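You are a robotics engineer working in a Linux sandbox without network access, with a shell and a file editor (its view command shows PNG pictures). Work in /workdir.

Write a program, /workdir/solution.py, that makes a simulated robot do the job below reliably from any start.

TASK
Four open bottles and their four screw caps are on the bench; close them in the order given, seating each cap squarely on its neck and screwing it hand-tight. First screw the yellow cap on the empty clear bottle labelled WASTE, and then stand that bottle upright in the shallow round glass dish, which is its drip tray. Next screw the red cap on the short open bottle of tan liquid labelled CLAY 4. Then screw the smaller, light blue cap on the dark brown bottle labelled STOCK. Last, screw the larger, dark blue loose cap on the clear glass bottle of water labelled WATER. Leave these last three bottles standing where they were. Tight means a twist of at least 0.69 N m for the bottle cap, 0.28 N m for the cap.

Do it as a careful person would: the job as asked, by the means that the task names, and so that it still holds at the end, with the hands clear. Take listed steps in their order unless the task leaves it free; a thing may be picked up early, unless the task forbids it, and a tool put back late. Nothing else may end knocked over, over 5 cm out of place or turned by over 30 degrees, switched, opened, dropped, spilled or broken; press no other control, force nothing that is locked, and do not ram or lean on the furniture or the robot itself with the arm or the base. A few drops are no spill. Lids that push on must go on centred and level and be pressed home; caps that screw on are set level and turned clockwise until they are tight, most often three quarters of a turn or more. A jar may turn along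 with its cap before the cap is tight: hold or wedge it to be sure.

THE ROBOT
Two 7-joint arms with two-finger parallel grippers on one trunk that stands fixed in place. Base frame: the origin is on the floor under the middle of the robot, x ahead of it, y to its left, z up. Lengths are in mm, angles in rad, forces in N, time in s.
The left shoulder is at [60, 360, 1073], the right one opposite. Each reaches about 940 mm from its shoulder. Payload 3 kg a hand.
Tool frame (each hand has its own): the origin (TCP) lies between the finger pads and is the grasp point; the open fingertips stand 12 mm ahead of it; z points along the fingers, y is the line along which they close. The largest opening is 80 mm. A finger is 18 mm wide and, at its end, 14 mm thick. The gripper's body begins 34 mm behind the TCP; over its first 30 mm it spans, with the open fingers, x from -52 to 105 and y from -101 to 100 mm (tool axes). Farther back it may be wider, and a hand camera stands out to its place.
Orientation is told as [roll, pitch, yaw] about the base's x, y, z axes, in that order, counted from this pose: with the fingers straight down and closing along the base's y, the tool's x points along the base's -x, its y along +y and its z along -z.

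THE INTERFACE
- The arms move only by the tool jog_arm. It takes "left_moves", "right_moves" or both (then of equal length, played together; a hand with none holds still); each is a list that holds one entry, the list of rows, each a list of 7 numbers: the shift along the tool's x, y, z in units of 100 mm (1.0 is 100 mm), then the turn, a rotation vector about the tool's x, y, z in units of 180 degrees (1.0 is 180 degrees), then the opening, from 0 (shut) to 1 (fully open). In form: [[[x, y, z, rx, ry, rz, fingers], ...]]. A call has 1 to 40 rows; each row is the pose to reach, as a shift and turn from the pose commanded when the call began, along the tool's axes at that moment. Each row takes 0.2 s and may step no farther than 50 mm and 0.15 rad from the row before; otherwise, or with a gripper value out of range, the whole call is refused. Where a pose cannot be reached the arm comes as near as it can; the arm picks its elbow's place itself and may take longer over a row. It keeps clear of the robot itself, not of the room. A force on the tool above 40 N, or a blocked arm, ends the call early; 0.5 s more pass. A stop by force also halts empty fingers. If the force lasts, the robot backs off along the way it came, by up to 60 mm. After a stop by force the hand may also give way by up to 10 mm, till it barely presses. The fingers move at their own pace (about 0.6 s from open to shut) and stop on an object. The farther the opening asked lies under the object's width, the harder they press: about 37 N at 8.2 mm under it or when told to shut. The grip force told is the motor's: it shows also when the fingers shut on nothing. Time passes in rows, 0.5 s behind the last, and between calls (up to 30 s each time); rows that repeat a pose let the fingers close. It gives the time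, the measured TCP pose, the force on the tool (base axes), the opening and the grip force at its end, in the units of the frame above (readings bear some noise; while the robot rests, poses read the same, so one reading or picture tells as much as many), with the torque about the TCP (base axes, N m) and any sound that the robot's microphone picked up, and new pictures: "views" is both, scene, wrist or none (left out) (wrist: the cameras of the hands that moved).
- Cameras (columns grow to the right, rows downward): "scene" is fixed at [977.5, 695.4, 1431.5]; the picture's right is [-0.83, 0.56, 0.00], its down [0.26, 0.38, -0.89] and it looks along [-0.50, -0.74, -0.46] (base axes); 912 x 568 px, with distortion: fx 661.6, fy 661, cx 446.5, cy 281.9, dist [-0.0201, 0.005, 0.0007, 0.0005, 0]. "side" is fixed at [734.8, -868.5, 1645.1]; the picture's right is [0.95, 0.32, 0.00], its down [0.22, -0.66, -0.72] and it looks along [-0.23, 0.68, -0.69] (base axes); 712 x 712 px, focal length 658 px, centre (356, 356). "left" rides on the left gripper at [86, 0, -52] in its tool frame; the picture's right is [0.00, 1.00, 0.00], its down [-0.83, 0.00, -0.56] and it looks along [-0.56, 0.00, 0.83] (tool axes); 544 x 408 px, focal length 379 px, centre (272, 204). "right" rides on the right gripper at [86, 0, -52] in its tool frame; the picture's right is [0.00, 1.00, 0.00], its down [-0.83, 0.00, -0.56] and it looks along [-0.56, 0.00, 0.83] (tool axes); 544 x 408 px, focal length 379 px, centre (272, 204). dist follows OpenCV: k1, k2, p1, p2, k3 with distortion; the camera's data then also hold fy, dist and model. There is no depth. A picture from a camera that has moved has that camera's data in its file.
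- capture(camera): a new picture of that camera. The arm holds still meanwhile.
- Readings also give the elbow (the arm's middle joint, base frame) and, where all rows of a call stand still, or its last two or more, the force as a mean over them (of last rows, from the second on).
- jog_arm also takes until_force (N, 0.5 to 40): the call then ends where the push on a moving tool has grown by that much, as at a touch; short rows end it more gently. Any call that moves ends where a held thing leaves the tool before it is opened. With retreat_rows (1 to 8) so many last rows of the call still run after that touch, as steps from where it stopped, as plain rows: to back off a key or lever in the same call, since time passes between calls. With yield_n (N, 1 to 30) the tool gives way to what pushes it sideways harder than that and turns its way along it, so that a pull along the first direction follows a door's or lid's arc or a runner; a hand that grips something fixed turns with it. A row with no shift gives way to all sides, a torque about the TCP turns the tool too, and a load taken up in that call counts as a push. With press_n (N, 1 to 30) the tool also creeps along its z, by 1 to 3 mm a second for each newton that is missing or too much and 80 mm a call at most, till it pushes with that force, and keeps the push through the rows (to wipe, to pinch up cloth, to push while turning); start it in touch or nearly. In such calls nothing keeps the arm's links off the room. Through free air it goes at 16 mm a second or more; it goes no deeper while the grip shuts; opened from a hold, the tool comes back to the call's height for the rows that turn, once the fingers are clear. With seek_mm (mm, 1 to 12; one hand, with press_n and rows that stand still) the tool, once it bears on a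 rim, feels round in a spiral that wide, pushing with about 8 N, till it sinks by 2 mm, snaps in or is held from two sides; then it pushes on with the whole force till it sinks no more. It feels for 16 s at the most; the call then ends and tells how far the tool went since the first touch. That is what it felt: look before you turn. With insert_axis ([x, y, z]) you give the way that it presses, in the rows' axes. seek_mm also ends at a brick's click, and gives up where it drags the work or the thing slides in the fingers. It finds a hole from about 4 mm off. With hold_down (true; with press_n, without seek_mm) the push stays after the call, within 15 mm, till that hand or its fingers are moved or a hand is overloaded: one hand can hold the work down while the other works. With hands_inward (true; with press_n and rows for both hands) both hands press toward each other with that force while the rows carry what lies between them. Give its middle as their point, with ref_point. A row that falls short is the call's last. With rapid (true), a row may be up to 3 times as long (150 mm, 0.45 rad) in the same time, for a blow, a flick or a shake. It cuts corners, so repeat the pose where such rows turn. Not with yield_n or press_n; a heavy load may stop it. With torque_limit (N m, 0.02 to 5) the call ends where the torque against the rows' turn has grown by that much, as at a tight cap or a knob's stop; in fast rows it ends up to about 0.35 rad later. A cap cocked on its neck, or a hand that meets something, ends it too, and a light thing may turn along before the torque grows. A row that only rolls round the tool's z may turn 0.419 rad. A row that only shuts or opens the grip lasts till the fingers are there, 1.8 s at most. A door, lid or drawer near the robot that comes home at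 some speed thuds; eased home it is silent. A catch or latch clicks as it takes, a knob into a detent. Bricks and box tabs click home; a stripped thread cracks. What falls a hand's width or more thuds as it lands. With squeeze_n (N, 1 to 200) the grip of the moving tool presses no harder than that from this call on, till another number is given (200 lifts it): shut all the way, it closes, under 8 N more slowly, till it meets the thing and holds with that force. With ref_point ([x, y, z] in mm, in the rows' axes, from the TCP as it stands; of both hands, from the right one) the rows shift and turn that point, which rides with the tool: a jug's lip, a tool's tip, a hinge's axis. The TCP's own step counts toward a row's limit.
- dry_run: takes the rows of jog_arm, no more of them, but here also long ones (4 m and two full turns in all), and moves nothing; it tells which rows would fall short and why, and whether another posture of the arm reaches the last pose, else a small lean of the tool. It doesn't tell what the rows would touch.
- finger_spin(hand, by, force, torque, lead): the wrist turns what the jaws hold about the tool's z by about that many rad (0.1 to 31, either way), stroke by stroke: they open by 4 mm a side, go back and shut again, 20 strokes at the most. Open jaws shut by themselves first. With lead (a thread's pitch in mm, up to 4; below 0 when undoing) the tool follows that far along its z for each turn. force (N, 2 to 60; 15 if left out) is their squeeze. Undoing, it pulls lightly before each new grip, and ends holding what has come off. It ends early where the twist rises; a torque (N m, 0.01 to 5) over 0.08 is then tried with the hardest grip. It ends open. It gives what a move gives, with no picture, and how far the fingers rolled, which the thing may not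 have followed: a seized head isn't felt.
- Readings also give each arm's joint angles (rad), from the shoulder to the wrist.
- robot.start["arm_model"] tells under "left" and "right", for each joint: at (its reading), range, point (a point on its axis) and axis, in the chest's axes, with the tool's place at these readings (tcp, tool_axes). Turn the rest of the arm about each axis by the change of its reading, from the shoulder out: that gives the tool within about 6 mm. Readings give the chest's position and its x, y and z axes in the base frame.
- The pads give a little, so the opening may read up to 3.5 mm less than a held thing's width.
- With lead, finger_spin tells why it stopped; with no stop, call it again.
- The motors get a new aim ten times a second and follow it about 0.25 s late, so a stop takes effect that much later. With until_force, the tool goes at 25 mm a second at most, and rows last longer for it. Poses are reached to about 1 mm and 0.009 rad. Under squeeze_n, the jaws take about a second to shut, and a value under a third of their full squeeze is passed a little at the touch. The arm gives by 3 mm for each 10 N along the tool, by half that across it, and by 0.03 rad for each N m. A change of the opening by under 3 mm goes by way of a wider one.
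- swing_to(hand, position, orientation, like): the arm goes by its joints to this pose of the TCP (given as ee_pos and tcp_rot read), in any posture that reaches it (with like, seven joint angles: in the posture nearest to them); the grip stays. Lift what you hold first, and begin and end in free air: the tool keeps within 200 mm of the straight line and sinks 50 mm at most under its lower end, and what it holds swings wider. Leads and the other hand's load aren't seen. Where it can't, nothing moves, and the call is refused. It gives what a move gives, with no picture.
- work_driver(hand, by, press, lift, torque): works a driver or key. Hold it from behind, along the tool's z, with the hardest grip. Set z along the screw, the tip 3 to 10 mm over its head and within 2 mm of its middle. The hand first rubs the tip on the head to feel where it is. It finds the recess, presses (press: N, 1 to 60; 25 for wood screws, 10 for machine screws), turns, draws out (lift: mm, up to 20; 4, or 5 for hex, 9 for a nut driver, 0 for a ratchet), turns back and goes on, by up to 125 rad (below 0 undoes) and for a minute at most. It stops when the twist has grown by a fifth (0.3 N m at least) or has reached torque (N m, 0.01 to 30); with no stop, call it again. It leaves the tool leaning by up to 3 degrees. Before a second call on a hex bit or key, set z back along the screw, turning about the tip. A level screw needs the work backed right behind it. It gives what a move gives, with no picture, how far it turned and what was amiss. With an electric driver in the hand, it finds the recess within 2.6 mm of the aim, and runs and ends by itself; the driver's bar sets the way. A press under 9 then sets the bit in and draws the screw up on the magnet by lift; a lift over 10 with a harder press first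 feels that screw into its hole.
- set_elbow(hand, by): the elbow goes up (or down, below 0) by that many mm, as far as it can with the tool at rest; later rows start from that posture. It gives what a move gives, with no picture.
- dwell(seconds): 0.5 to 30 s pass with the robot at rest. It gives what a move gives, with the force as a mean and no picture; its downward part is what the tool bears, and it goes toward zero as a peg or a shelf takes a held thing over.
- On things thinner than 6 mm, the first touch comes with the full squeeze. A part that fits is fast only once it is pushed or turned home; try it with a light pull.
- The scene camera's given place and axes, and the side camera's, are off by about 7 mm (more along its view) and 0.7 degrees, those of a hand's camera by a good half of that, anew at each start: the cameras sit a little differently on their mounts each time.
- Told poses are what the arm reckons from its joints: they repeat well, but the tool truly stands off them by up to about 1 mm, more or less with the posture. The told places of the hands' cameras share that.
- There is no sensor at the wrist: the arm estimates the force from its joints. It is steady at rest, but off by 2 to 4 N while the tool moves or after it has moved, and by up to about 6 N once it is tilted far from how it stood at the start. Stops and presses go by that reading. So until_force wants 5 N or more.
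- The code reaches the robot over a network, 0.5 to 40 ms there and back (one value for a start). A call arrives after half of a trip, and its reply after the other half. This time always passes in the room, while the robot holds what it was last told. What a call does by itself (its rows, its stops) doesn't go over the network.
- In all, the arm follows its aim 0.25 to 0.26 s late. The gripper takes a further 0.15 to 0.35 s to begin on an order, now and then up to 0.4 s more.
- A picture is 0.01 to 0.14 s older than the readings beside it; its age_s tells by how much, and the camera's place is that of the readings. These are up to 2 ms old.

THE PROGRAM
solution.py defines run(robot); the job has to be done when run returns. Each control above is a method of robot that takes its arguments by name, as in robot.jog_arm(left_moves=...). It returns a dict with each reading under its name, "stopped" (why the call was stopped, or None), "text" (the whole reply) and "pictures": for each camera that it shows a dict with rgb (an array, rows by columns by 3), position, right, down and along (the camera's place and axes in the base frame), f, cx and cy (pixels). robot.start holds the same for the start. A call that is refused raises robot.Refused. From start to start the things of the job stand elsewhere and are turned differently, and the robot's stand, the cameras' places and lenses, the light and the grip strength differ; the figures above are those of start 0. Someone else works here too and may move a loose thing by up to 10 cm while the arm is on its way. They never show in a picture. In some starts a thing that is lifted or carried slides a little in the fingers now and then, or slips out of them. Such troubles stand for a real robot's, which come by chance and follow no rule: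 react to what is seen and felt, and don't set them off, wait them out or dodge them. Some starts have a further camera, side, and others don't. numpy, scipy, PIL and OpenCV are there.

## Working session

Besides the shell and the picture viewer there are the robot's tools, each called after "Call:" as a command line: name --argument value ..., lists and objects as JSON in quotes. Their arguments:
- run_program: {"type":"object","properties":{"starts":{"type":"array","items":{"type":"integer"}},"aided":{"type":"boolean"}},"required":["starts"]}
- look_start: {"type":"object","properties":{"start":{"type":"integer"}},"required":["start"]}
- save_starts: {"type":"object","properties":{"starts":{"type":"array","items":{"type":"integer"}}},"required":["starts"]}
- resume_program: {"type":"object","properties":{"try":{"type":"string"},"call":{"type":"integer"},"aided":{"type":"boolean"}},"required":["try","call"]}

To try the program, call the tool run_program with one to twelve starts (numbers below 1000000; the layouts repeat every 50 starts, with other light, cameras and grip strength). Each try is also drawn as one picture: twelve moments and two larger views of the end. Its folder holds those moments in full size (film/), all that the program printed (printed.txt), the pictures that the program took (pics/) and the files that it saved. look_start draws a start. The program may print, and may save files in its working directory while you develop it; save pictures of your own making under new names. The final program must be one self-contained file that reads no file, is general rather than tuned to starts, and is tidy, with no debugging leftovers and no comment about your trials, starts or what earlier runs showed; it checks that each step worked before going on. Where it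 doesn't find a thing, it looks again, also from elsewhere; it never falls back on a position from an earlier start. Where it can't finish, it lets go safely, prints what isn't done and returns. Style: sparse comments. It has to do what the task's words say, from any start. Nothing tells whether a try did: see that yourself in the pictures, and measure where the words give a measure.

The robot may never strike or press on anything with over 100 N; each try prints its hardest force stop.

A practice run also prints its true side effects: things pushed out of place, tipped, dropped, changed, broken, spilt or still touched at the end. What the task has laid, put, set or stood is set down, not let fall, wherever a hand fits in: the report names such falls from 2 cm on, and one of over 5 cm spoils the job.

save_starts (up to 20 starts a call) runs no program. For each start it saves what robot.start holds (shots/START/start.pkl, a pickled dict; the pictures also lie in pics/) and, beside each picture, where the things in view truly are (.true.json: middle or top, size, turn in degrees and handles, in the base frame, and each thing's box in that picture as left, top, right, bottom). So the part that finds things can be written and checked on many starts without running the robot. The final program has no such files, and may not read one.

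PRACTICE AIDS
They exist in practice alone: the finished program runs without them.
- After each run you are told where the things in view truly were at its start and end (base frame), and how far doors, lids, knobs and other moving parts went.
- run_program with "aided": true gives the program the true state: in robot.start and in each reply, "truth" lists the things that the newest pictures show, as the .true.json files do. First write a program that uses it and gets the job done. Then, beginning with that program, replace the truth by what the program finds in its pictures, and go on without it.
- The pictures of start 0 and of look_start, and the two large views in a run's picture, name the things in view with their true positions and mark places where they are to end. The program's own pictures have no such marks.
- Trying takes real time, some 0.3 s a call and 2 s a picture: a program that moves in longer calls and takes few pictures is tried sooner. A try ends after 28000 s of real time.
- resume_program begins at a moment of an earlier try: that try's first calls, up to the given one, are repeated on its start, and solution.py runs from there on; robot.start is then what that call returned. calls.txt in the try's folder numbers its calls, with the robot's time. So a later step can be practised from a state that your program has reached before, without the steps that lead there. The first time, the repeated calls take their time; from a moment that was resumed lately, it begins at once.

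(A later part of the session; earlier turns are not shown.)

```bash
cd /workdir && cat src/p4_arm.py src/p5_scene.py
```

```text
CRUISE = 235.0
LOOKOUT = 390.0
PITCH = 4.0
SPRING = 0.3


class Trouble(Exception):
    """A step did not go as it should."""


def euler_angles(tool):
    R = tool @ TOOL_DOWN
    if abs(R[2, 0]) > 0.99999:
        return [0.0, -math.copysign(math.pi / 2, R[2, 0]), math.atan2(-R[0, 1], R[1, 1])]
    return Rot.from_matrix(R).as_euler('xyz').tolist()


class Arm:
    """Moves one arm. readings is shared by both arms; aim is the pose last commanded."""

    def __init__(self, robot, name, readings):
        self.robot, self.name, self.readings = robot, name, readings
        self.side = 1 if name == 'left' else -1
        self.chain = Chain(robot.start['arm_model'][name], robot.start)
        self.mount = np.zeros(6)
        self.aim = self.tcp, self.tool
        self.opening = OPEN
        self.load, self.load_offset = None, None

    def read(self, key):
        return np.array(self.readings[f'{self.name}_{key}'], float)

    @property
    def tcp(self):
        return self.read('ee_pos')

    @property
    def tool(self):
        return Rot.from_euler('xyz', self.read('tcp_rot')).as_matrix() @ TOOL_DOWN

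    @property
    def width(self):
        return float(self.read('gripper_width'))

    def twist(self, xy):
        """The torque on the hand about the upright axis through xy."""
        return float(self.read('moment')[2] + np.cross(self.tcp - above(xy, 0), self.read('ft_force'))[2] / 1000)

    def bearing(self, xy):
        return math.atan2(xy[1] - self.chain.shoulder[1], xy[0] - self.chain.shoulder[0])

    def range_to(self, xy):
        return distance(xy, self.chain.shoulder)

    def polar(self, bearing, reach):
        return self.chain.shoulder[:2] + reach * heading(bearing)

    def yaw_offsets(self):
        """The yaws, counted from the bearing, that the wrist allows."""
        return np.sort(self.side * YAW_STEP * np.arange(-20, 11))

    def reaches(self, tcp, tool, extra=0.0):
        line = tcp - 207 * tool[:, 2] - self.chain.shoulder
        along = line @ tool[:, 2]
        wrist = math.hypot(along, np.linalg.norm(line - along * tool[:, 2]) - 88)
        return WRIST_REACH[0] < wrist < WRIST_REACH[1] + extra

    def natural(self, tcp, tool):
        q, _ = self.chain.postures(tcp, tool, 240)
        return q[np.argmin(q[:, 2] ** 2 + 0.3 * q[:, 4] ** 2 + 0.1 * q[:, 0] ** 2)] if len(q) else None

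    def jog(self, poses, **options):
        origin, axes = self.aim
        rows = [np.r_[(p - origin) @ axes / 100, Rot.from_matrix(axes.T @ R).as_rotvec() / math.pi,
                      self.opening / OPEN].tolist() for p, R in poses]
        reply = self.robot.jog_arm(**{f'{self.name}_moves': [rows]}, **options)
        self.readings.update(reply)
        self.aim = (self.tcp, self.tool) if reply['stopped'] else poses[-1]
        if self.load:
            self.track_load('left the tool' in (reply['stopped'] or ''))
        return reply

    def track_load(self, gone):
        thing, foot = self.load, self.tcp + self.tool @ self.load_offset
        thing.xy, thing.foot = foot[:2], foot[2] - BENCH
        if gone or self.width < 30:
            self.load, thing.foot = None, 0.0
            raise Trouble(f'the {thing.name} slipped out of the fingers')

    def attach(self, thing):
        self.load, self.load_offset = thing, (above(thing.xy, thing.foot) - self.tcp) @ self.tool

    def follow(self, way, step=45.0, turn=0.145, rest=0, **options):
        """Goes through the poses in straight lines; tells whether it was stopped."""
        places, tools = (np.array(part) for part in zip(self.aim, *way))
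        spins = Rot.from_matrix(tools[:-1].transpose(0, 2, 1) @ tools[1:]).as_rotvec()
        shifts = np.diff(places, axis=0)
        rows = np.maximum(np.linalg.norm(shifts, axis=1) / step, np.linalg.norm(spins, axis=1) / turn)
        clock = np.r_[0, np.cumsum(rows + 1e-6)]
        poses = []
        for t in np.interp(np.linspace(0, clock[-1], max(1, math.ceil(clock[-1] - 0.02)) + 1)[1:], clock,
                           np.arange(len(clock))):
            k = min(int(t), len(way) - 1)
            poses.append((places[k] + (t - k) * shifts[k], tools[k] @ Rot.from_rotvec((t - k) * spins[k]).as_matrix()))
        poses += poses[-1:] * rest
        while poses:
            turned = [Rot.from_matrix(self.aim[1].T @ R).magnitude() > 2.9 for _, R in poses[:40]]
            count = (turned + [True]).index(True)
            if self.jog(poses[:count], **options)['stopped']:
                return True
            poses = poses[count:]
        return False

    def go(self, way, **options):
        """A move through free air, which has to arrive."""
        stopped = self.follow(way, **options)
        askew = Rot.from_matrix(self.tool.T @ self.aim[1]).magnitude()
        if stopped or np.linalg.norm(self.tcp - self.aim[0]) > 12 or askew > 0.1:
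            self.aim = self.tcp, self.tool
            raise Trouble(f'the {self.name} hand did not get through')
        if np.linalg.norm(self.tcp - self.aim[0]) > 1.8 or askew > 0.015:
            self.aim = self.tcp, self.tool
            self.follow(way[-1:], **options)

    def shifted(self, shift):
        return [(self.aim[0] + shift, self.aim[1])]

    def touch_down(self, depth, force=6.0):
        """Lowers the hand gently; tells whether it met something."""
        return self.follow(self.shifted(-depth * UP), step=2.0, until_force=force)

    def within_reach(self, bearing, reach, height, offset, tilt):
        tool = from_above(bearing + offset, tilt)
        while reach > 500 and not self.reaches(above(self.polar(bearing, reach), height), tool, 9):
            reach -= 1
        return above(self.polar(bearing, reach), height), tool

    def station(self):
        """The aim as bearing, reach, height, yaw from the bearing, and tilt."""
        p, R = self.aim
        bearing, wrist = self.bearing(p), self.side * self.read('joint angles')[6]
        offset = wrist + wrap(math.atan2(-R[0, 1], R[1, 1]) - bearing - wrist)
        return np.array([bearing, self.range_to(p), p[2] - BENCH, offset, math.asin(R[2, 0])])

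    def sweep(self, first, last):
        count = math.ceil(max(np.linalg.norm((last - first)[:3] * [first[1], 1, 1]) / 33,
                              math.hypot(last[0] + last[3] - first[0] - first[3], last[4] - first[4]) / 0.13, 0.1))
        return [self.within_reach(*station) for station in np.linspace(first, last, count + 1)[1:]]

    def climb(self, height, xy=None, **options):
        """Goes straight up or down, as far as the arm's reach allows that."""
        first = self.station()
        if xy is not None:
            first[3] += first[0] - self.bearing(xy)
            first[:2] = self.bearing(xy), self.range_to(xy)
        self.go([self.within_reach(*first)] + self.sweep(first, np.r_[first[:2], height, first[3:]]), **options)

    def travel(self, xy, height, yaw, tilt):
        """Goes up, over all that stands on the bench, and down to a pose above it."""
        first = self.station()
        last = np.array([self.bearing(xy), self.range_to(xy), height, yaw - self.bearing(xy), tilt])
        if np.abs((last - first) * [500, 1, 1, 100, 100]).max() < 2:
            return
        stations = [first] + [np.r_[end[:2], CRUISE, end[3:]] for end in (first, last) if end[2] < CRUISE] + [last]
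        self.go([pose for pair in zip(stations, stations[1:]) for pose in self.sweep(*pair)])

    def lean(self, tilt):
        first = self.station()
        self.go(self.sweep(first, np.r_[first[:4], tilt]), turn=0.1)

    def swing(self, pose, posture):
        self.readings.update(self.robot.swing_to(hand=self.name, position=pose[0].tolist(),
                                                 orientation=euler_angles(pose[1]), like=posture.tolist()))
        self.aim = self.tcp, self.tool
        if np.linalg.norm(self.tcp - pose[0]) > 12:
            raise Trouble(f'the {self.name} arm did not swing round')

    def screw(self, xy, angle, turn=0.14, **options):
        """Turns clockwise about the upright axis through xy, sinking with the thread."""
        origin, axes = self.aim
        lever, way = self.tcp - above(xy, 0), []
        for a in np.linspace(0, angle, math.ceil(abs(angle) / turn) + 1)[1:]:
            spin = Rot.from_rotvec(-a * UP).as_matrix()
            way.append((origin + spin @ lever - lever - PITCH * a / (2 * math.pi) * UP, spin @ axes))
        return self.follow(way, **options)

    def open(self, opening=OPEN):
        self.load, self.opening = None, opening
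        if self.width < opening - 3:
            self.jog([self.aim])

    def shut(self, width, squeeze=200.0):
        """Shuts the fingers on something that should be this wide."""
        self.opening = 0.0
        self.jog([self.aim], squeeze_n=squeeze)
        if abs(self.width - width) > 5:
            self.jog([self.aim] * 5)
        if abs(self.width - width) > 5:
            raise Trouble(f'the {self.name} fingers shut to {self.width:.0f} mm, not {width:.0f} mm')

    def look(self):
        picture = self.jog([self.aim] * 2, views='wrist')['pictures'][self.name]
        return View(picture, self.mount, self.tcp, self.tool, self.width)


SURE = 0.45


class Scene:
    """Finds the things of the job with the hands' cameras and keeps their places up to date."""

    def __init__(self, arms):
        self.arms = arms
        self.named = {name: Thing(name) for name in KINDS}
        self.things = []
        self.bench = Bench()

    def centre(self):
        return np.mean([thing.xy for thing in self.things] or [(680.0, 0.0)], 0)

    def rest_pose(self, arm):
        x, y = self.centre()
        bearing = math.atan2(y, x) + arm.side * 0.55
        return arm.polar(bearing, 430), LOOKOUT, bearing, 0.0

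    def park(self, arm):
        pose = self.rest_pose(arm)
        if distance(arm.tcp, pose[0]) > 60:
            arm.travel(*pose)

    def make_way(self, arm):
        for other in self.arms:
            if other is not arm:
                self.park(other)

    def overlook(self, xy, variant=0):
        """A picture of the bench round xy; each variant is taken from elsewhere."""
        arms = sorted(self.arms, key=lambda arm: arm.range_to(xy))
        arm = arms[variant % 2] if arms[1].range_to(xy) < 850 else arms[0]
        offset = -arm.side * (0.0, 1.5, -1.5, 3.0)[variant % 4]
        back = 135 * heading(arm.bearing(xy) + offset)
        bearing, reach = arm.bearing(xy - back), np.clip(arm.range_to(xy - back), 340, 680)
        self.make_way(arm)
        arm.travel(arm.polar(bearing, reach), LOOKOUT - (50 if variant else 0), bearing + offset, 0.12)
        return arm.look()

    def reachable(self, xy):
        return min(arm.range_to(xy) for arm in self.arms) < 880

    def discover(self, names, views, least):
        for name in names:
            thing = self.named[name]
            if thing not in self.things:
                xy, score = find(thing, views, self.things, self.reachable)
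                if score > least:
                    thing.xy = xy
                    self.things.append(thing)

    def survey(self):
        """Looks over the bench, outward from what has been found, till all things are known."""
        mounts = [arm.mount for arm in self.arms]
        places = [np.array([x, y], float) for x in range(80, 881, 200) for y in range(-875, 876, 175)]
        places = [xy for xy in places if 400 < min(arm.range_to(xy) for arm in self.arms) < 850]
        batch, views = [np.array([680.0, y]) for y in (420, 240, 60, -60, -240, -440)], []
        for lap in range(7):
            fresh = [self.overlook(xy, lap // 4) for xy in batch]
            views += fresh
            self.things = []
            self.discover([name for name in KINDS if 'cap' in name], views, 0.2)
            refine(self.things, views, self.things, (10, 8, 6, 4, 3, 2), mounts)
            self.things = []
            self.discover(KINDS, views, SURE)
            for view in fresh[::-1]:
                self.discover(KINDS, [view], 0.6)
            refine(self.things, views, self.things, (3, 2), mounts)
            if len(self.things) == len(KINDS):
                return self.study(views)
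            places.sort(key=lambda xy: distance(xy, self.centre()) + 300 * min(
                sum(v.lookup(v.blocked, v.project(above(xy, 0)), 1) == 0 for v in views), 2))
            batch, places = sorted(places[:4], key=lambda xy: xy[1]), places[4:]
        raise Trouble('not found: ' + ', '.join(name for name in KINDS if self.named[name] not in self.things))

    def study(self, views):
        """Close looks from behind and from the side calibrate the cameras and map the bench."""
        close = []
        for arm in self.arms[::-1]:
            ranked = sorted(self.things, key=lambda t: 2 * arm.range_to(t.xy) - sum(a.range_to(t.xy) for a in self.arms))
            self.make_way(arm)
            for k, thing in enumerate(ranked[:5]):
                offset, height = ((1.5, 195), (3.1, 280), (3.1, 195), (2.6, 280), (3.4, 240))[k]
                arm.travel(thing.xy, height, arm.bearing(thing.xy) - arm.side * offset, 0.0)
                close.append(arm.look())
        refine(self.things, views + close, self.things, (16, 12, 8, 6, 4, 3, 2, 2), [arm.mount for arm in self.arms])
        self.bench.learn(views + close, self.things)

    def confirm(self, thing, view, cover=0.3, span=6):
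        """Tells whether a view shows a thing about where it is thought to be, and corrects that place."""
        twin = thing.at(thing.xy)
        snap(twin, [view], self.things, span)
        refine([twin], [view], self.things, (4, 3, 2))
        covered, score = belief(twin, [view], self.things)
        if covered < cover or score < SURE:
            return False
        thing.xy = twin.xy
        return True

    def review(self, *places, span=330.0):
        """Checks the things round these places, and finds those again that have moved."""
        held = [arm.load for arm in self.arms]
        due = [t for t in self.things if t not in held and min(distance(t.xy, xy) for xy in places) < span]
        due.sort(key=lambda thing: -distance(thing.xy, places[0]))
        looks = dict.fromkeys(due, 0)
        while due:
            sought = due[0]
            if looks[sought] > 8:
                raise Trouble(f'the {sought.name} is nowhere to be seen')
            group = np.array([t.xy for t in due if distance(t.xy, sought.xy) < (1 if looks[sought] else 330)])
            aside = 200 * heading(looks[sought] * math.pi / 2) * (looks[sought] > 4)
            view = self.overlook((group.min(0) + group.max(0)) / 2 + aside, max(looks[sought] - 1, 0))
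            looks[sought] += 1
            due = [thing for thing in due if not self.confirm(thing, view, 0.5)]
            due = [thing for thing in due if not self.trace(thing, view, 150 if looks[thing] < 3 else 600)]
            if not due:
                self.bench.learn([view], self.things)

    def trace(self, thing, view, span):
        xy, score = find(thing, [view], self.things, lambda xy: distance(xy, thing.xy) < span and self.reachable(xy))
        if score > 0.6:
            thing.xy = xy
        return score > 0.6
```

```bash
cd /workdir && cat src/p6_job.py; cat dev/dbg.py; cat lg.sh
```

```text
# Cap, bottle, the twist that counts as tight and the twist aimed at, in N m.
PAIRS = [('yellow cap', 'WASTE bottle', 0.69, 0.95), ('red cap', 'CLAY 4 bottle', 0.69, 0.95),
         ('light blue cap', 'STOCK bottle', 0.28, 0.5), ('dark blue cap', 'WATER bottle', 0.69, 0.95)]
FIRST_TURN = math.radians(220)
PECKS = [np.zeros(2)] + [r * heading(a + 2 * math.pi * k / n)
                         for r, a, n in ((1.3, 0, 6), (2.3, 0.5, 6), (2.6, 0, 6)) for k in range(n)]


def grip_width(thing):
    return 2 * (thing.cap or thing).kind.radius - 2


class Job:
    def __init__(self, robot):
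        readings = dict(robot.start)
        self.robot = robot
        self.arms = [Arm(robot, name, readings) for name in ('left', 'right')]
        self.scene = Scene(self.arms)
        self.planner = Planner(self.arms, self.scene.bench)
        self.homes = {}
        self.holding = None

    def plan(self, *left_out):
        return self.planner.without(self.scene.things, *left_out)

    def hover(self, arm, thing, yaw, tilt):
        """Brings the hand over a thing and measures its place from there."""
        self.scene.make_way(arm)
        arm.travel(thing.xy, max(thing.top + 55, 185), yaw, tilt)
        view = arm.look()
        if not self.scene.confirm(thing, view):
            raise Trouble(f'the {thing.name} is no longer where it was')
        return view

    def grasp(self, arm, thing, yaw, tilt):
        self.hover(arm, thing, yaw, tilt)
        arm.opening = 72.0
        arm.climb(thing.top - BITE, thing.xy, until_force=9)
        arm.shut(grip_width(thing))
        closing = arm.tool[:2, 1]
        thing.xy = thing.xy + closing * (closing @ (arm.tcp[:2] - thing.xy))
        arm.attach(thing)

    def set_down(self, arm, level=0.0):
        """Lowers the load till it stands at this level, and lets go."""
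        thing = arm.load
        if thing.foot > level + 22:
            arm.follow(arm.shifted((level + 18 - thing.foot) * UP), until_force=8)
        for _ in range(3):
            if not arm.touch_down(thing.foot - level + 6) or thing.foot < level + 2.5:
                break
        self.let_go(arm)
        thing.foot = level

    def let_go(self, arm):
        arm.open(72.0)
        if arm.tcp[2] < BENCH + 180:
            arm.climb(185, step=25)

    def lay_aside(self, arm, suits=lambda cap: True, near=None):
        """Puts the cap in the hand on a roomy spot from which it can be taken anew."""
        cap, tilt = arm.load, arm.station()[4]
        for xy in self.plan(cap).spots(cap, cap.xy if near is None else near, 3):
            laid = Thing(cap.name, xy)
            yaw = self.plan(cap).grip_yaw(arm, laid, tilt)
            if yaw is not None and suits(laid):
                self.scene.make_way(arm)
                arm.travel(xy, 185, yaw, tilt)
                arm.climb(cap.kind.height + 25, xy, until_force=9)
                return self.set_down(arm)
        raise Trouble(f'there is no room to lay the {cap.name} down')

    def set_upright(self, cap, centre, axis):
        """Rights a fallen cap by quarter turns about the fingers' closing line."""
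        def grip_point():
            return centre + axis * (cap.kind.height / 2 - 2) * (1 if axis[2] > -0.3 else -1)

        grip = self.plan(cap).fallen_grip(grip_point(), axis)
        spot = grip and self.planner.tumbling_spot(grip[0], cap)
        if not spot:
            raise Trouble(f'no hand can right the {cap.name}')
        arm, yaw, tilt = grip
        self.scene.make_way(arm)
        arm.open()
        arm.travel(grip_point(), 185, yaw, tilt)
        arm.climb(grip_point()[2] - BENCH, grip_point(), until_force=9)
        for quarter in range(3):
            arm.shut(grip_width(cap))
            arm.attach(cap)
            centre, axis = (centre - arm.tcp) @ arm.tool * [1, 0, 1], unit(axis @ arm.tool * [1, 0, 1])
            if not quarter:
                arm.go(self.plan(cap).ferry(arm, *spot, 55), step=25)
            arm.climb(55, spot[0])
            lean = wrap(math.atan2(-axis[0], -axis[2]) + TUMBLE.mean())
            rest = round(lean / (math.pi / 2))
            arm.lean(TUMBLE.mean() + rest * math.pi / 2 - lean)
            arm.touch_down(38)
            centre, axis = arm.tcp + arm.tool @ centre, arm.tool @ axis
            arm.open(grip_width(cap) + 10)
            arm.follow(arm.shifted(3 * UP))
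            if not rest:
                break
            arm.lean(TUMBLE[int(rest > 0)])
            arm.follow(arm.shifted(grip_point() - arm.tcp), step=8)
        arm.open()
        arm.climb(60)
        arm.lean(0.0)
        self.let_go(arm)
        cap.xy, cap.foot = centre[:2], 0.0

    def hand_on(self, cap, bottle):
        """Moves a cap to where the arm that reaches its bottle can take it."""
        for tilt in TILTS:
            for arm in self.arms:
                yaw = self.plan(cap).grip_yaw(arm, cap, tilt)
                if yaw is not None:
                    self.grasp(arm, cap, yaw, tilt)
                    return self.lay_aside(arm, lambda laid: self.planner.capping(laid, bottle, self.scene.things),
                                          bottle.xy)
        raise Trouble(f'no hand fits round the {cap.name}')

    def put_on(self, cap, bottle):
        """Sets a cap on its bottle and starts it on the thread."""
        self.scene.review(bottle.xy, cap.xy)
        for arm in self.arms:
            if arm.load:
                self.lay_aside(arm)
        plan = self.planner.capping(cap, bottle, self.scene.things)
        if not plan:
            self.hand_on(cap, bottle)
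            raise Trouble(f'no arm reaches both the {cap.name} and the {bottle.name}')
        yaw, stroke = plan
        self.grasp(stroke.arm, cap, yaw, stroke.tilt)
        self.seat(stroke, cap, bottle)
        self.start_thread(stroke, cap, bottle)

    def seat(self, stroke, cap, bottle):
        """Lowers the cap over the neck; where it meets the rim, tries a little to the side."""
        arm, rim = stroke.arm, bottle.top
        for pecks in (PECKS[:7], PECKS):
            view = self.hover(arm, bottle, stroke.first, stroke.tilt)
            carried = cap.xy
            if not self.scene.confirm(cap, view, 0.08, 4) or distance(carried, cap.xy) > 2.5:
                raise Trouble(f'the {cap.name} has slid in the fingers')
            arm.attach(cap)
            arm.go(arm.shifted(np.r_[bottle.xy - cap.xy, rim + 12 - cap.foot]), until_force=9)
            arm.follow(arm.shifted(np.r_[bottle.xy - cap.xy, -7.0]), step=3.0, until_force=6)
            for peck in pecks:
                arm.follow(arm.shifted(np.r_[bottle.xy + peck - cap.xy, 0.0]))
                arm.touch_down(cap.foot - rim + cap.kind.height + 3)
                if cap.foot < rim - 7:
                    return
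                arm.follow(arm.shifted(4.0 * UP))
        raise Trouble(f'the {cap.name} does not go over the neck')

    def start_thread(self, stroke, cap, bottle):
        arm, due = stroke.arm, FIRST_TURN
        axis = bottle.xy = cap.xy
        while True:
            angle = min(due, stroke.first - stroke.last)
            arm.follow(arm.shifted(-9 * SPRING * UP), step=1.5)
            if arm.screw(axis, angle):
                raise Trouble(f'the hand met something while turning the {cap.name}')
            arm.follow(arm.shifted((arm.tcp - arm.aim[0]) * UP))
            due -= angle
            if due < 0.35:
                break
            arm.open(72.0)
            arm.screw(axis, -angle)
            arm.follow(arm.shifted(-PITCH * angle / (2 * math.pi) * UP))
            arm.shut(grip_width(cap))
            arm.attach(cap)
        bottle.cap, bottle.cap_level = cap, cap.foot - bottle.foot
        self.scene.things.remove(cap)
        self.let_go(arm)

    def carry(self, bottle, route, dish=None):
        """Takes a closed bottle by its cap along a route, low over the bench."""
        arm = route.arm
        self.homes.setdefault(bottle, bottle.xy)
        self.grasp(arm, bottle, arm.bearing(bottle.xy) + route.offset, route.tilt)
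        height = arm.tcp[2] - BENCH - bottle.foot + route.lift
        way = [arm.within_reach(arm.bearing(xy), arm.range_to(xy), height, route.offset, route.tilt)
               for xy in route.path]
        arm.climb(height, step=8)
        arm.go(way, step=15)
        goal, level = route.path[-1], 0.0
        if dish:
            if not self.scene.confirm(dish, arm.look(), 0.15):
                arm.go(way[::-1], step=15)
                arm.climb(height - route.lift + 10, route.path[0], until_force=9)
                raise Trouble('the dish is no longer where it was')
            goal, level = dish.xy, 1.5
        if route.lift > 30:
            arm.climb(height - route.lift + 28, goal, until_force=9)
        arm.follow(arm.shifted(np.r_[goal - bottle.xy, 0.0]), step=5)
        self.set_down(arm, level)

    def tighten(self, bottle, least, aimed):
        """One hand holds the bottle while the other turns its cap home."""
        self.scene.review(bottle.xy, span=400)
        plan = self.plan(bottle).tightening(bottle, bottle.xy) or self.move_into_the_clear(bottle)
        hold, stroke = plan
        self.take_hold(bottle, hold)
        self.turn_home(bottle, hold.arm, stroke, least, aimed)
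        self.scene.park(stroke.arm)
        self.release_hold()

    def move_into_the_clear(self, bottle):
        planner = self.plan(bottle)
        for xy in planner.spots(bottle, bottle.xy)[:400]:
            plan = planner.tightening(bottle, xy)
            route = plan and planner.route(bottle, xy, self.arms)
            if route:
                self.carry(bottle, route)
                return plan
        raise Trouble(f'the hands find no room round the {bottle.name}')

    def take_hold(self, bottle, hold):
        arm, way = hold.arm, hold_way(bottle.xy, hold)
        self.scene.make_way(arm)
        self.scene.park(arm)
        arm.open()
        self.holding = arm, way
        arm.swing(way[0], hold.posture[0])
        arm.go(way[1:2])
        if not self.scene.confirm(bottle.at(bottle.xy), arm.look(), 0.15):
            raise Trouble(f'the {bottle.name} is no longer where it was')
        arm.go(way[2:5], until_force=10)
        arm.go(way[5:], step=8, until_force=10)
        arm.shut(2 * bottle.kind.body[1][0])
        closing = arm.tool[:2, 1]
        bottle.xy = bottle.xy + closing * (closing @ (arm.tcp[:2] - bottle.xy))

    def release_hold(self):
        arm, way = self.holding
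        arm.open()
        reached = int(np.argmin([np.linalg.norm(p - arm.tcp) for p, _ in way[:5]]))
        if reached == 4:
            arm.go(way[4:5], step=10)
        arm.go(way[reached::-1], step=25)
        xy, height, yaw, tilt = self.scene.rest_pose(arm)
        pose = above(xy, height), from_above(yaw, tilt)
        arm.swing(pose, arm.natural(*pose))
        self.holding = None

    def turn_home(self, bottle, holder, stroke, least, aimed):
        arm, axis = stroke.arm, bottle.xy
        arm.travel(axis, bottle.top + 55, stroke.first, stroke.tilt)
        arm.opening = 72.0
        arm.climb(bottle.top - BITE, axis, until_force=9)
        total, twist = 0.0, 0.0
        while twist < aimed and total < 4 * math.pi:
            arm.shut(grip_width(bottle))
            arm.follow([arm.aim], rest=4)
            idle, turned = arm.twist(axis) - holder.twist(axis), 0.0
            while twist < aimed and turned < stroke.first - stroke.last - 0.01:
                angle = min(0.14 if twist < 0.25 * least else 0.04, stroke.first - stroke.last - turned)
                if arm.screw(axis, angle, 0.07, rest=2):
                    raise Trouble(f'the hand met something while turning the {bottle.cap.name}')
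                turned += angle
                twist = (arm.twist(axis) - holder.twist(axis) - idle) / 2
            total += turned
            bottle.cap_level -= PITCH * turned / (2 * math.pi)
            arm.open(72.0)
            if twist < aimed:
                arm.screw(axis, -turned)
                arm.climb(bottle.top - BITE, axis)
        self.let_go(arm)
        if twist < aimed:
            raise Trouble(f'the {bottle.cap.name} does not get tight')

    def put_back(self, bottle):
        home = self.homes.get(bottle)
        if home is not None and distance(home, bottle.xy) > 6:
            self.scene.review(bottle.xy, home, span=250)
            route = self.plan(bottle).route(bottle, home, self.arms)
            if not route:
                raise Trouble(f'the way back is blocked for the {bottle.name}')
            self.carry(bottle, route)
            if not self.scene.confirm(bottle, route.arm.look()) or distance(home, bottle.xy) > 12:
                raise Trouble(f'the {bottle.name} does not stand where it was')
        self.homes.pop(bottle, None)

    def stand_in_dish(self, bottle, dish):
        self.scene.review(dish.xy, bottle.xy, (dish.xy + bottle.xy) / 2, span=250)
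        route = self.plan(bottle, dish).route(bottle, dish.xy, self.arms, 24.0)
        if not route:
            raise Trouble(f'no arm can carry the {bottle.name} to the dish')
        self.carry(bottle, route, dish)
        view = route.arm.look()
        seen = self.scene.confirm(bottle, view) and self.scene.confirm(dish, view, 0.15)
        if not seen or distance(bottle.xy, dish.xy) > 8:
            raise Trouble(f'the {bottle.name} does not stand in the dish')

    def recover(self):
        """Frees the hands; a cap that is being carried stays in its hand."""
        for arm in self.arms:
            if self.holding and self.holding[0] is arm:
                continue
            if arm.load and arm.load.kind.neck:
                self.set_down(arm)
            elif not arm.load:
                self.let_go(arm)
            self.scene.park(arm)
        if self.holding:
            self.release_hold()

    def attempt(self, step, *arguments, tries=6):
        """Runs a step till it works; gives what went wrong last, or None."""
        fault = None
        for _ in range(tries):
            try:
                if fault:
                    self.recover()
                step(*arguments)
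                return None
            except (Trouble, self.robot.Refused) as error:
                fault = error
        return fault

    def clear_hands(self):
        self.recover()
        for arm in self.arms:
            if arm.load:
                self.lay_aside(arm)
                self.scene.park(arm)

    def steps(self):
        named = self.scene.named
        yield 'find the things', self.scene.survey
        for cap, bottle, least, aimed in PAIRS:
            yield f'put the {cap} on the {bottle}', self.put_on, named[cap], named[bottle]
            yield f'tighten the {cap}', self.tighten, named[bottle], least, aimed
            if bottle == 'WASTE bottle':
                yield f'stand the {bottle} in the dish', self.stand_in_dish, named[bottle], named['dish']
            else:
                yield f'leave the {bottle} where it was', self.put_back, named[bottle]


def run(robot):
    job = Job(robot)
    steps = list(job.steps())
    while steps:
        fault = job.attempt(*steps[0][1:])
        if fault:
            print(f'Stopped: {fault}.')
            break
        steps.pop(0)
    job.attempt(job.clear_hands, tries=2)
    print('Not done: ' + '; '.join(step[0] for step in steps) if steps else 'All four bottles are closed.')


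# ---- development tracing
import time as _time, pickle as _pickle, traceback as _tb
np.set_printoptions(precision=2, suppress=True, linewidth=220)
_log = open('log.txt', 'w'); _S = {'n': 0, 'views': [], 'truth': {}}
def L(*a):
    print(f"{_S['n']:3d} t={_S.get('t', 0):6.1f}", *a, file=_log, flush=True)
def _f(x):
    if isinstance(x, Thing): return f'{x.name}@{x.xy}^{x.foot:.1f}'
    if isinstance(x, Arm): return x.name
    if isinstance(x, Stroke): return f'Stroke({x.arm.name} tilt {math.degrees(x.tilt):.0f} {math.degrees(x.first):.0f}..{math.degrees(x.last):.0f})'
    if isinstance(x, Hold): return f'Hold({x.arm.name} az {math.degrees(x.azimuth):.0f} h {x.height} so {x.standoff} q {x.posture[-1]})'
    if isinstance(x, Route): return f'Route({x.arm.name} tilt {math.degrees(x.tilt):.0f} off {math.degrees(x.offset):.0f} lift {x.lift} {x.path[0]}->{x.path[-1]} n{len(x.path)})'
    if isinstance(x, View): return f'view{x.n}'
    if isinstance(x, float): return f'{x:.2f}'
    if isinstance(x, (tuple, list)): return '(' + ', '.join(map(_f, x[:8])) + ')'
    if callable(x): return 'fn'
    return str(x)
def _trace(cls, name, enter=True):
    fn = cls[name] if isinstance(cls, dict) else getattr(cls, name)
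    def w(*a, **k):
        b = a if isinstance(cls, dict) else a[1:]
        s = ' '.join(map(_f, b[:1] if name in ('belief', 'find', 'capping') else b))
        if enter: L('>>', name, s)
        try: r = fn(*a, **k)
        except Exception as e:
            if not getattr(e, 'logged', 0):
                e.logged = 1; L('!! TROUBLE', name, repr(e)); print('!!', _S['n'], name, e)
            raise
        if not enter and r is not None: L('  =', name, s, '->', _f(r), _f(b[0]) if name in ('confirm', 'trace') else '')
        return r
    if isinstance(cls, dict): cls[name] = w
    else: setattr(cls, name, w)
for n in [n for n in vars(Job) if not n.startswith('_') and n not in ('plan', 'steps', 'attempt')]: _trace(Job, n)
for n in ('survey', 'study', 'review', 'overlook'): _trace(Scene, n)
for n in ('confirm', 'trace'): _trace(Scene, n, False)
for n in ('capping', 'tightening', 'route'): _trace(Planner, n, False)
for n in ('belief', 'find'): _trace(globals(), n, False)
_look = Arm.look
def _look2(self):
    v = _look(self); v.n = _S['n']
    job = _S['job']
    _S['views'].append(dict(n=v.n, arm=self.name, pic={k: x for k, x in self.readings['pictures'][self.name].items() if k != 'rgb'}, tcp=self.tcp, tool=self.tool, width=self.width, mount=self.mount.copy(), load=self.load and self.load.name,
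        things=[(t.name, t.xy, t.foot, t.cap and t.cap.name, t.cap_level) for t in job.scene.things], truth=self.readings.get('truth')))
    cv2.imwrite(f'view{v.n:03d}.png', np.asarray(self.readings['pictures'][self.name]['rgb'])[..., ::-1])
    return v
Arm.look = _look2
_init = Job.__init__
def _init2(self, robot): _init(self, robot); _S['job'] = self
Job.__init__ = _init2
class _Spy:
    def __init__(s, robot): s.r = robot; s.start = robot.start; s.Refused = robot.Refused
    def __getattr__(s, name):
        def call(**k):
            t0 = _time.time(); r = getattr(s.r, name)(**k); _S['n'] += 1; _S['t'] = r.get('time_s', 0)
            h = k.get('hand') or ('left' if 'left_moves' in k else 'right'); o = 'left' if h == 'right' else 'right'
            rows = k.get(h + '_moves', [[]])[0]
            g = lambda key, h=h: np.array(r[f'{h}_{key}'])
            opts = {a: b for a, b in k.items() if 'moves' not in a and a not in ('position', 'orientation', 'like', 'hand')}
            extra = f" | other F={g('ft_force', o)} M={g('moment', o)} q={g('joint angles')}" if _S['job'].holding else ''
            snd = [l for l in r['text'].split('\n') if not l.startswith(('left_', 'right_', 'chest', 'time_s')) and 'joints allow' not in l and 'png' not in l and l.strip()]
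            L(f"     {name[:3]} {h[0]} {len(rows)} {opts or ''} p={g('ee_pos')} r={np.degrees(g('tcp_rot')).round(1)} F={g('ft_force')} M={g('moment')} w={g('gripper_width')} g={g('grip_force')}{extra} {[x[:110] for x in snd] or ''} ({_time.time() - t0:.1f}s)")
            for t in r.get('truth') or []:
                if t['name'] in ('cap', 'petri dish', 'waste bottle', 'water bottle', 'lab bottle', 'sample bottle', 'bottle cap') and 'views' in k:
                    key = (t['name'], tuple(t['centre']), t.get('yaw'), t.get('tilt'))
                    if key not in _S['truth']: _S['truth'][key] = 1; L('        TRUE', *key, t.get('foot_top_z'))
            return r
        return call
_run = run
def run(robot):
    t0 = _time.time()
    try: _run(_Spy(robot))
    except Exception: L(_tb.format_exc()); print(_tb.format_exc()[-600:])
    job = _S['job']; L('mounts', [a.mount for a in job.arms]); print('real %.0f s, cpu %.0f s, calls %d, views %d' % (_time.time() - t0, _time.process_time(), _S['n'], len(_S['views'])))
    _pickle.dump(dict(views=_S['views'], top=job.scene.bench.top, height=job.scene.bench.height), open('views.pkl', 'wb'))
#!/bin/bash
# lg.sh run from to  : compact log
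awk -v a=$2 -v b=$3 '$1>=a && $1<=b' runs/$1/log.txt | grep -v "${4:-belief\|= find\|0.50 -> \|= trace.*False}" | sed -E 's/ t= *[0-9.]+ +/ /; s/\[ +/[/g; s/ +\]/]/g; s/  +/ /g; s/ \([0-9.]+s\)//; s/stopped in row ([0-9]+) \([a-z]+ hand\): the force on the tool changed[^]]*/TOUCH \1/; s/\{.until_force.: ([0-9.]+)\}/uf\1/; s/\{.views.: .wrist.\}/view/; s/jog //' | cut -c1-${W:-200}
```

```bash
cd /workdir && cat dev/lv.py dev/sl.py dev/e5.py dev/tq.py; nproc; free -g; ls runs/009_start6 | head -50; W=180 ./lg.sh 009_start6 0 40 'belief\|= find' | head -90
```

```text
import pickle,time,sys,glob
sys.path.insert(0,'.'); import mont
exec(''.join(open(f).read() for f in sorted(glob.glob('src/p[0-9]_*.py'))))
np.set_printoptions(precision=2,suppress=True,linewidth=200)
def load(run,only=None):
    D=pickle.load(open(f'runs/{run}/views.pkl','rb'));V={}
    for d in D['views']:
        if only and d['n'] not in only: continue
        bgr=cv2.imread(f"runs/{run}/view{d['n']:03d}.png")
        v=View(dict(d['pic'],rgb=bgr[...,::-1]),d['mount'],d['tcp'],d['tool'],d['width']);v.d=d;v.bgr=bgr;v.T={}
        for n,xy,foot,cap,lev in d['things']:
            t=Thing(n,xy);t.foot=foot;t.cap=cap and Thing(cap);t.cap_level=lev;v.T[n]=t
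        V[d['n']]=v
    return V,D
def overlay(v,things=None,k=2):
    im=cv2.resize(v.bgr,None,fx=k,fy=k,interpolation=cv2.INTER_CUBIC);al=list(v.T.values())
    cv2.drawContours(im,[c*k for c in cv2.findContours(v.blocked,0,1)[0]],-1,(255,0,255))
    for t in things or al:
        p,_,_=v.outline(t,v.hidden(al,t))
        for u in v.project(p): cv2.circle(im,tuple(int(x) for x in np.rint((u+.5)*k-.5)),1,(0,255,0),-1)
    cv2.putText(im,str(v.d['n']),(5,20),0,.7,(0,0,255),2)
    return im
def drawmap(D,things):
    h,top=D['height'],D['top']
    im=cv2.applyColorMap(np.clip(h*1.18,0,255).astype(np.uint8),cv2.COLORMAP_JET);im[h==0]=200;im[~top]=60
    im=cv2.resize(im,None,fx=4,fy=4,interpolation=cv2.INTER_NEAREST)
    for t in things:
        c=(t.xy-[-100,-1150])/10*4+2;cv2.circle(im,(int(c[1]),int(c[0])),int(t.kind.radius*.4),(0,0,0),1)
    return im[80:,100:-60]
if __name__=='__main__':
    ims=[]
    for a in sys.argv[2:]:
        run,ns=a.split(':');V,D=load(run,[int(n) for n in ns.split(',') if n!='m'])
        ims+=[overlay(v) for v in V.values()]
        if 'm' in ns: ims.append(drawmap(D,list(V.values())[-1].T.values()))
    c=int(sys.argv[1]);mont.mont(ims,'v/m.png',c,min(1088,1500//c))
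import pickle,sys,numpy as np,glob
np.set_printoptions(precision=1,suppress=True)
for r in sorted(glob.glob(f'runs/{sys.argv[1]}_*')):
    D=pickle.load(open(r+'/views.pkl','rb'));o=r[5:]
    for d in D['views']:
        if d['load'] and d['truth']:
            c=[t for t in d['truth'] if 'cap' in t['name'] and np.linalg.norm(np.array(t['centre'])-d['tcp'])<40]
            if c: v=(np.array(c[0]['centre'])-d['tcp'])@d['tool'];o+=f" {d['n']}{d['load'][0]}:{v[0]:.0f},{v[2]:.0f},{c[0]['tilt']}"
    print(o)


def _steps(self):
    yield 'find', self.scene.survey
    named = self.scene.named
    def cycle(cap, bottle):
        self.scene.review(cap.xy, span=10)
        if any(a.load for a in self.arms): return
        yaw, stroke = self.planner.capping(cap, bottle, self.scene.things); arm = stroke.arm
        home = cap.xy
        self.grasp(arm, cap, yaw, stroke.tilt); arm.look()
        way = self.plan(cap).ferry(arm, bottle.xy, arm.bearing(bottle.xy) + 0.6, 195)
        arm.go(way, step=25); arm.look()
        arm.go(way[::-1], step=25); arm.look()
        self.set_down(arm)
    def safe(fn, *a):
        try: fn(*a)
        except Trouble as e:
            self.recover()
            for k in range(3): self.scene.overlook(a[0].xy, k)
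            if 'slipped' in str(e): self.scene.things.remove(a[0])
    for c, b, *_ in PAIRS: yield 'cycle', safe, cycle, named[c], named[b]
    def flip(cap):
        if cap not in self.scene.things: return
        self.set_upright(cap, above(cap.xy, cap.kind.height / 2), -UP)
        arm = min(self.arms, key=lambda a: distance(a.tcp, cap.xy)); arm.look()
        self.scene.overlook(cap.xy, 0)
    yield 'flip', safe, flip, named[PAIRS[int(abs(self.robot.start['left_ee_pos'][0]) * 10) % 4][0]]
Job.steps = _steps
import re,sys,numpy as np
# torque traces while tightening
for run in sys.argv[1:]:
    on=False
    for l in open(f'runs/{run}/log.txt'):
        if '>> turn_home' in l: on=True;print('\n',l.strip()[:150]);continue
        if on and '>>' in l: on=False
        if on and ' jog ' in l:
            a=lambda k,i=0:np.array(re.findall(k+r'=\[([^\]]*)\]',l)[i].split(),float)
            w=float(re.search(r' w=([\d.]+)',l)[1])
            if w<60: print(f"{a('r')[2]:.0f}:{a('M')[2]:.2f}/{a('M',1)[2]:.2f}",end=' ')
            else: print('|',end='')
            if 'heard' in l: print(re.search(r"heard[^']*",l)[0],end=' ')
2
               total        used        free      shared  buff/cache   available
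Mem:               3           0           3           0           0           3
Swap:              0           0           0
calls.txt
film
film.png
log.txt
pics
printed.txt
solution.py
view003.png
view005.png
view007.png
view010.png
view012.png
view014.png
view016.png
view018.png
view020.png
view022.png
view024.png
view028.png
view030.png
view032.png
view034.png
view036.png
view039.png
view041.png
view044.png
view046.png
view048.png
view054.png
view056.png
view060.png
view062.png
view064.png
view071.png
view074.png
view077.png
view079.png
view081.png
view086.png
view088.png
view091.png
view093.png
view095.png
views.pkl
 0 >> survey 
 0 >> overlook [680. 420.] 0
 1 r 10 p=[426.9 -584.7 1289.7] r=[0.2 0. -31.5] F=[0.8 -0.3 -0.3] M=[-0.15 0.35 -0.06] w=79.9 g=0.1
 2 l 7 p=[546.1 406.1 1290.1] r=[-0.1 6.6 5.4] F=[-0.5 -0.4 -1.3] M=[0.03 0.15 0.03] w=79.9 g=0.1
 3 l 2 view p=[545.9 406.8 1290.5] r=[-0.1 6.6 5.4] F=[-0.4 -0.2 -1.2] M=[0.05 0.06 0.02] w=79.9 g=0.0
 3 TRUE waste bottle (642.0, 41.0, 970.0) 55.0 0 [900.0, 1040.0]
 3 TRUE petri dish (731.0, -481.0, 907.0) -114.0 0 [900.0, 914.0]
 3 TRUE sample bottle (840.0, 135.0, 957.0) 77.0 0 [900.0, 1014.0]
 3 TRUE lab bottle (750.0, -23.0, 968.0) -22.0 0 [900.0, 1036.0]
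 3 TRUE water bottle (816.0, -144.0, 970.0) -86.0 0 [900.0, 1040.0]
 3 TRUE bottle cap (680.0, 230.0, 915.0) -90.0 0 [900.0, 931.0]
 3 TRUE bottle cap (750.0, 310.0, 913.0) -90.0 0 [900.0, 926.0]
 3 >> overlook [680. 240.] 0
 4 l 4 p=[547.4 265.5 1289.7] r=[0.4 6.8 -10.9] F=[-0.5 1.4 -0.1] M=[-0.07 -0.01 -0.03] w=79.9 g=0.1
 5 l 2 view p=[547.3 265.7 1289.9] r=[0.2 6.8 -10.9] F=[-0.9 0.7 0.1] M=[0.01 -0.05 -0.06] w=79.9 g=0.0
 5 >> overlook [680. 60.] 0
 6 l 4 p=[558.5 119. 1290.3] r=[0.1 6.7 -25.9] F=[0.2 1.4 0.1] M=[-0.27 -0.02 0.1] w=79.9 g=0.1
 7 l 2 view p=[558.7 119.3 1290.1] r=[-0.1 6.6 -25.8] F=[-0.1 0.2 0.9] M=[-0.13 -0.07 0.13] w=79.9 g=0.0
 7 >> overlook [680. -60.] 0
 8 l 12 p=[426.6 585.1 1289.6] r=[0. 0. 31.5] F=[-0.1 0. 0.] M=[0.02 -0.06 0.06] w=79.9 g=0.0
 9 r 12 p=[559. -118.8 1290.1] r=[-0.2 7. 25.8] F=[0.4 -1.1 -2.5] M=[0.15 0.09 0.] w=79.9 g=0.0
 10 r 2 view p=[558.5 -118.7 1290.1] r=[-0.1 7. 25.8] F=[0.2 0.2 -1.5] M=[-0.05 0.01 -0.01] w=79.9 g=0.1
 10 TRUE cap (670.0, -110.0, 913.0) -90.0 0 [900.0, 926.0]
 10 TRUE bottle cap (670.0, -230.0, 913.0) -90.0 0 [900.0, 926.0]
 10 >> overlook [680. -240.] 0
 11 r 4 p=[547.4 -265. 1290.5] r=[0.2 7. 11.2] F=[0.4 0. -0.6] M=[-0.09 0.18 0.08] w=79.9 g=0.1
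 12 r 2 view p=[547.4 -265.8 1290.3] r=[0.1 7.1 11.2] F=[0.4 0.6 -0.7] M=[-0.1 0.21 0.13] w=79.9 g=0.0
 12 >> overlook [680. -440.] 0
 13 r 4 p=[546.6 -422.2 1290.8] r=[0.1 6.9 -7.1] F=[0.5 1.1 -0.9] M=[-0.2 0.15 0.] w=79.9 g=0.0
 14 r 2 view p=[546.3 -422.3 1290.3] r=[0. 7. -7.1] F=[1.2 0.9 -0.3] M=[-0.05 0.28 0.06] w=79.9 g=0.0
 14 >> study (view3, view5, view7, view10, view12, view14)
 15 r 11 p=[724.1 -483. 1096.] r=[0.1 0.1 75.4] F=[-1.3 0.1 -1.2] M=[-0.15 -0.02 0.17] w=79.9 g=0.1
 16 r 2 view p=[723.9 -483. 1095.1] r=[0.1 0.1 75.4] F=[-0.2 -0.8 -0.6] M=[-0.02 0.1 0.12] w=79.9 g=0.2
 17 r 15 p=[668.1 -233.9 1179.7] r=[0.3 0.3 -170.5] F=[1.4 -0.2 0.3] M=[0.02 0.28 0.04] w=79.9 g=0.0
 18 r 2 view p=[668.1 -233.6 1179.9] r=[0.2 0.2 -170.8] F=[1.4 0.2 -0.4] M=[0. 0.23 0.03] w=79.9 g=0.0
 19 r 5 p=[794.1 -154.3 1094.8] r=[-0.1 -0.2 -166.9] F=[0.9 -0.8 -1.8] M=[0.07 0.23 -0.03] w=79.9 g=0.1
 20 r 2 view p=[794.2 -155.1 1095.] r=[-0.1 -0.1 -167.] F=[0.6 -0.6 -2.4] M=[0.04 0.2 0.] w=79.9 g=0.0
 21 r 4 p=[679.6 -110.4 1179.7] r=[0. -0.1 171.] F=[-0.5 1. -0.3] M=[-0.11 0.06 0.1] w=79.9 g=0.0
 22 r 2 view p=[679.7 -110.4 1179.7] r=[0. -0.1 171.] F=[-0.6 0.7 -0.3] M=[-0.08 0.07 0.13] w=79.9 g=0.2
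 23 r 6 p=[730.6 -36. 1139.7] r=[-0.1 0.1 -139.2] F=[-1.4 1.4 -0.6] M=[-0.04 -0.11 0.06] w=79.9 g=0.0
 24 r 2 view p=[730.5 -36. 1139.8] r=[-0.1 0.1 -139.4] F=[-0.1 0.7 -0.8] M=[0.05 0.02 0.13] w=79.9 g=0.0
 25 r 20 p=[588.6 -478.6 1236.2] r=[0. -0.1 56.4] F=[1.6 -0.5 0.3] M=[0.03 0.43 0.11] w=79.9 g=0.1
 26 r 11 p=[417.4 -599.5 1289.5] r=[0.1 0. -33.8] F=[0.8 -0.2 -0.4] M=[-0.04 0.42 0.07] w=79.9 g=0.2
 27 l 16 p=[758. 313.6 1095.1] r=[-0.3 0. -89.6] F=[-0.9 0.6 0.3] M=[-0.07 -0.01 -0.02] w=79.9 g=0.1
 28 l 2 view p=[757.7 313.9 1095.1] r=[-0.3 0. -89.5] F=[-0.6 0.9 0.8] M=[-0.09 0.01 -0.02] w=79.9 g=0.0
 29 l 13 p=[687.8 233.1 1179.8] r=[0. 0.2 170.8] F=[0.1 -0.5 0.4] M=[0.04 0.13 0.02] w=79.9 g=0.0
 30 l 2 view p=[687.7 233.5 1179.9] r=[0. 0.2 170.8] F=[-0.3 0.1 0.9] M=[-0.01 0.12 0.08] w=79.9 g=0.2
 31 l 4 p=[793.4 153.1 1095.2] r=[0.1 0.1 166.7] F=[0.4 0. -0.7] M=[-0.18 0.04 0.2] w=79.9 g=0.1
 32 l 2 view p=[793.6 153.5 1094.8] r=[0.1 0.1 166.7] F=[0.7 0.3 0.3] M=[-0.18 0.07 0.22] w=79.9 g=0.0
 32 TRUE bottle cap (1142.0, 70.0, 995.0) -30.0 0 [982.0, 1008.0]
 32 TRUE sample bottle (1142.0, 70.0, 953.0) -30.0 0 [900.0, 1005.0]
 33 l 5 p=[650.3 42.7 1179.3] r=[-0.2 0.2 -177.2] F=[0.4 1.9 0.8] M=[-0.16 0.07 0.1] w=79.9 g=0.0
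 34 l 2 view p=[650.2 42. 1180.] r=[0. -0.1 -177.3] F=[-0.3 0.7 0.9] M=[-0.07 0.07 0.13] w=79.9 g=0.0
 35 l 6 p=[713.3 2.7 1140.4] r=[0.2 0.2 136.3] F=[-0.8 -0.7 2.] M=[-0.01 -0.06 0.04] w=79.9 g=0.0
 36 l 2 view p=[713.7 2.8 1139.9] r=[0.2 0.2 136.6] F=[-0.1 -0.1 0.9] M=[-0.06 0.02 0.05] w=79.9 g=0.0
 36 >> review [753.75 310.3]
 36 >> overlook [753.75 310.3] 0
 37 l 20 p=[657.7 249.8 1251.6] r=[0.1 5. -61.1] F=[-0.3 -0.3 0.1] M=[0.09 -0.04 0.] w=79.9 g=0.1
 38 l 7 p=[619.5 319.2 1290.3] r=[0. 6.6 -4.] F=[-0.8 -0.3 0.5] M=[0.03 -0.08 0.04] w=79.9 g=0.1
 39 l 2 view p=[619.4 319.3 1290.2] r=[0. 6.7 -4.3] F=[-0.8 -0.5 0.5] M=[0.06 -0.06 0.05] w=79.9 g=0.0
 39 = confirm yellow cap@[753.75 310.3]^0.0 view39 0.50 -> True yellow cap@[752.58 310.88]^0.0
 39 = capping yellow cap@[752.58 310.88]^0.0 -> (-0.07, Stroke(left tilt 0 71..-229)) 
 39 >> grasp left yellow cap@[752.58 310.88]^0.0 -0.07 0.00
 39 >> hover left yellow cap@[752.58 310.88]^0.0 -0.07 0.00
 40 l 6 p=[752.7 311.3 1085.7] r=[0. 0.1 -4.1] F=[-0.8 0.7 1.6] M=[-0.06 -0.07 0.02] w=79.9 g=0.0
```

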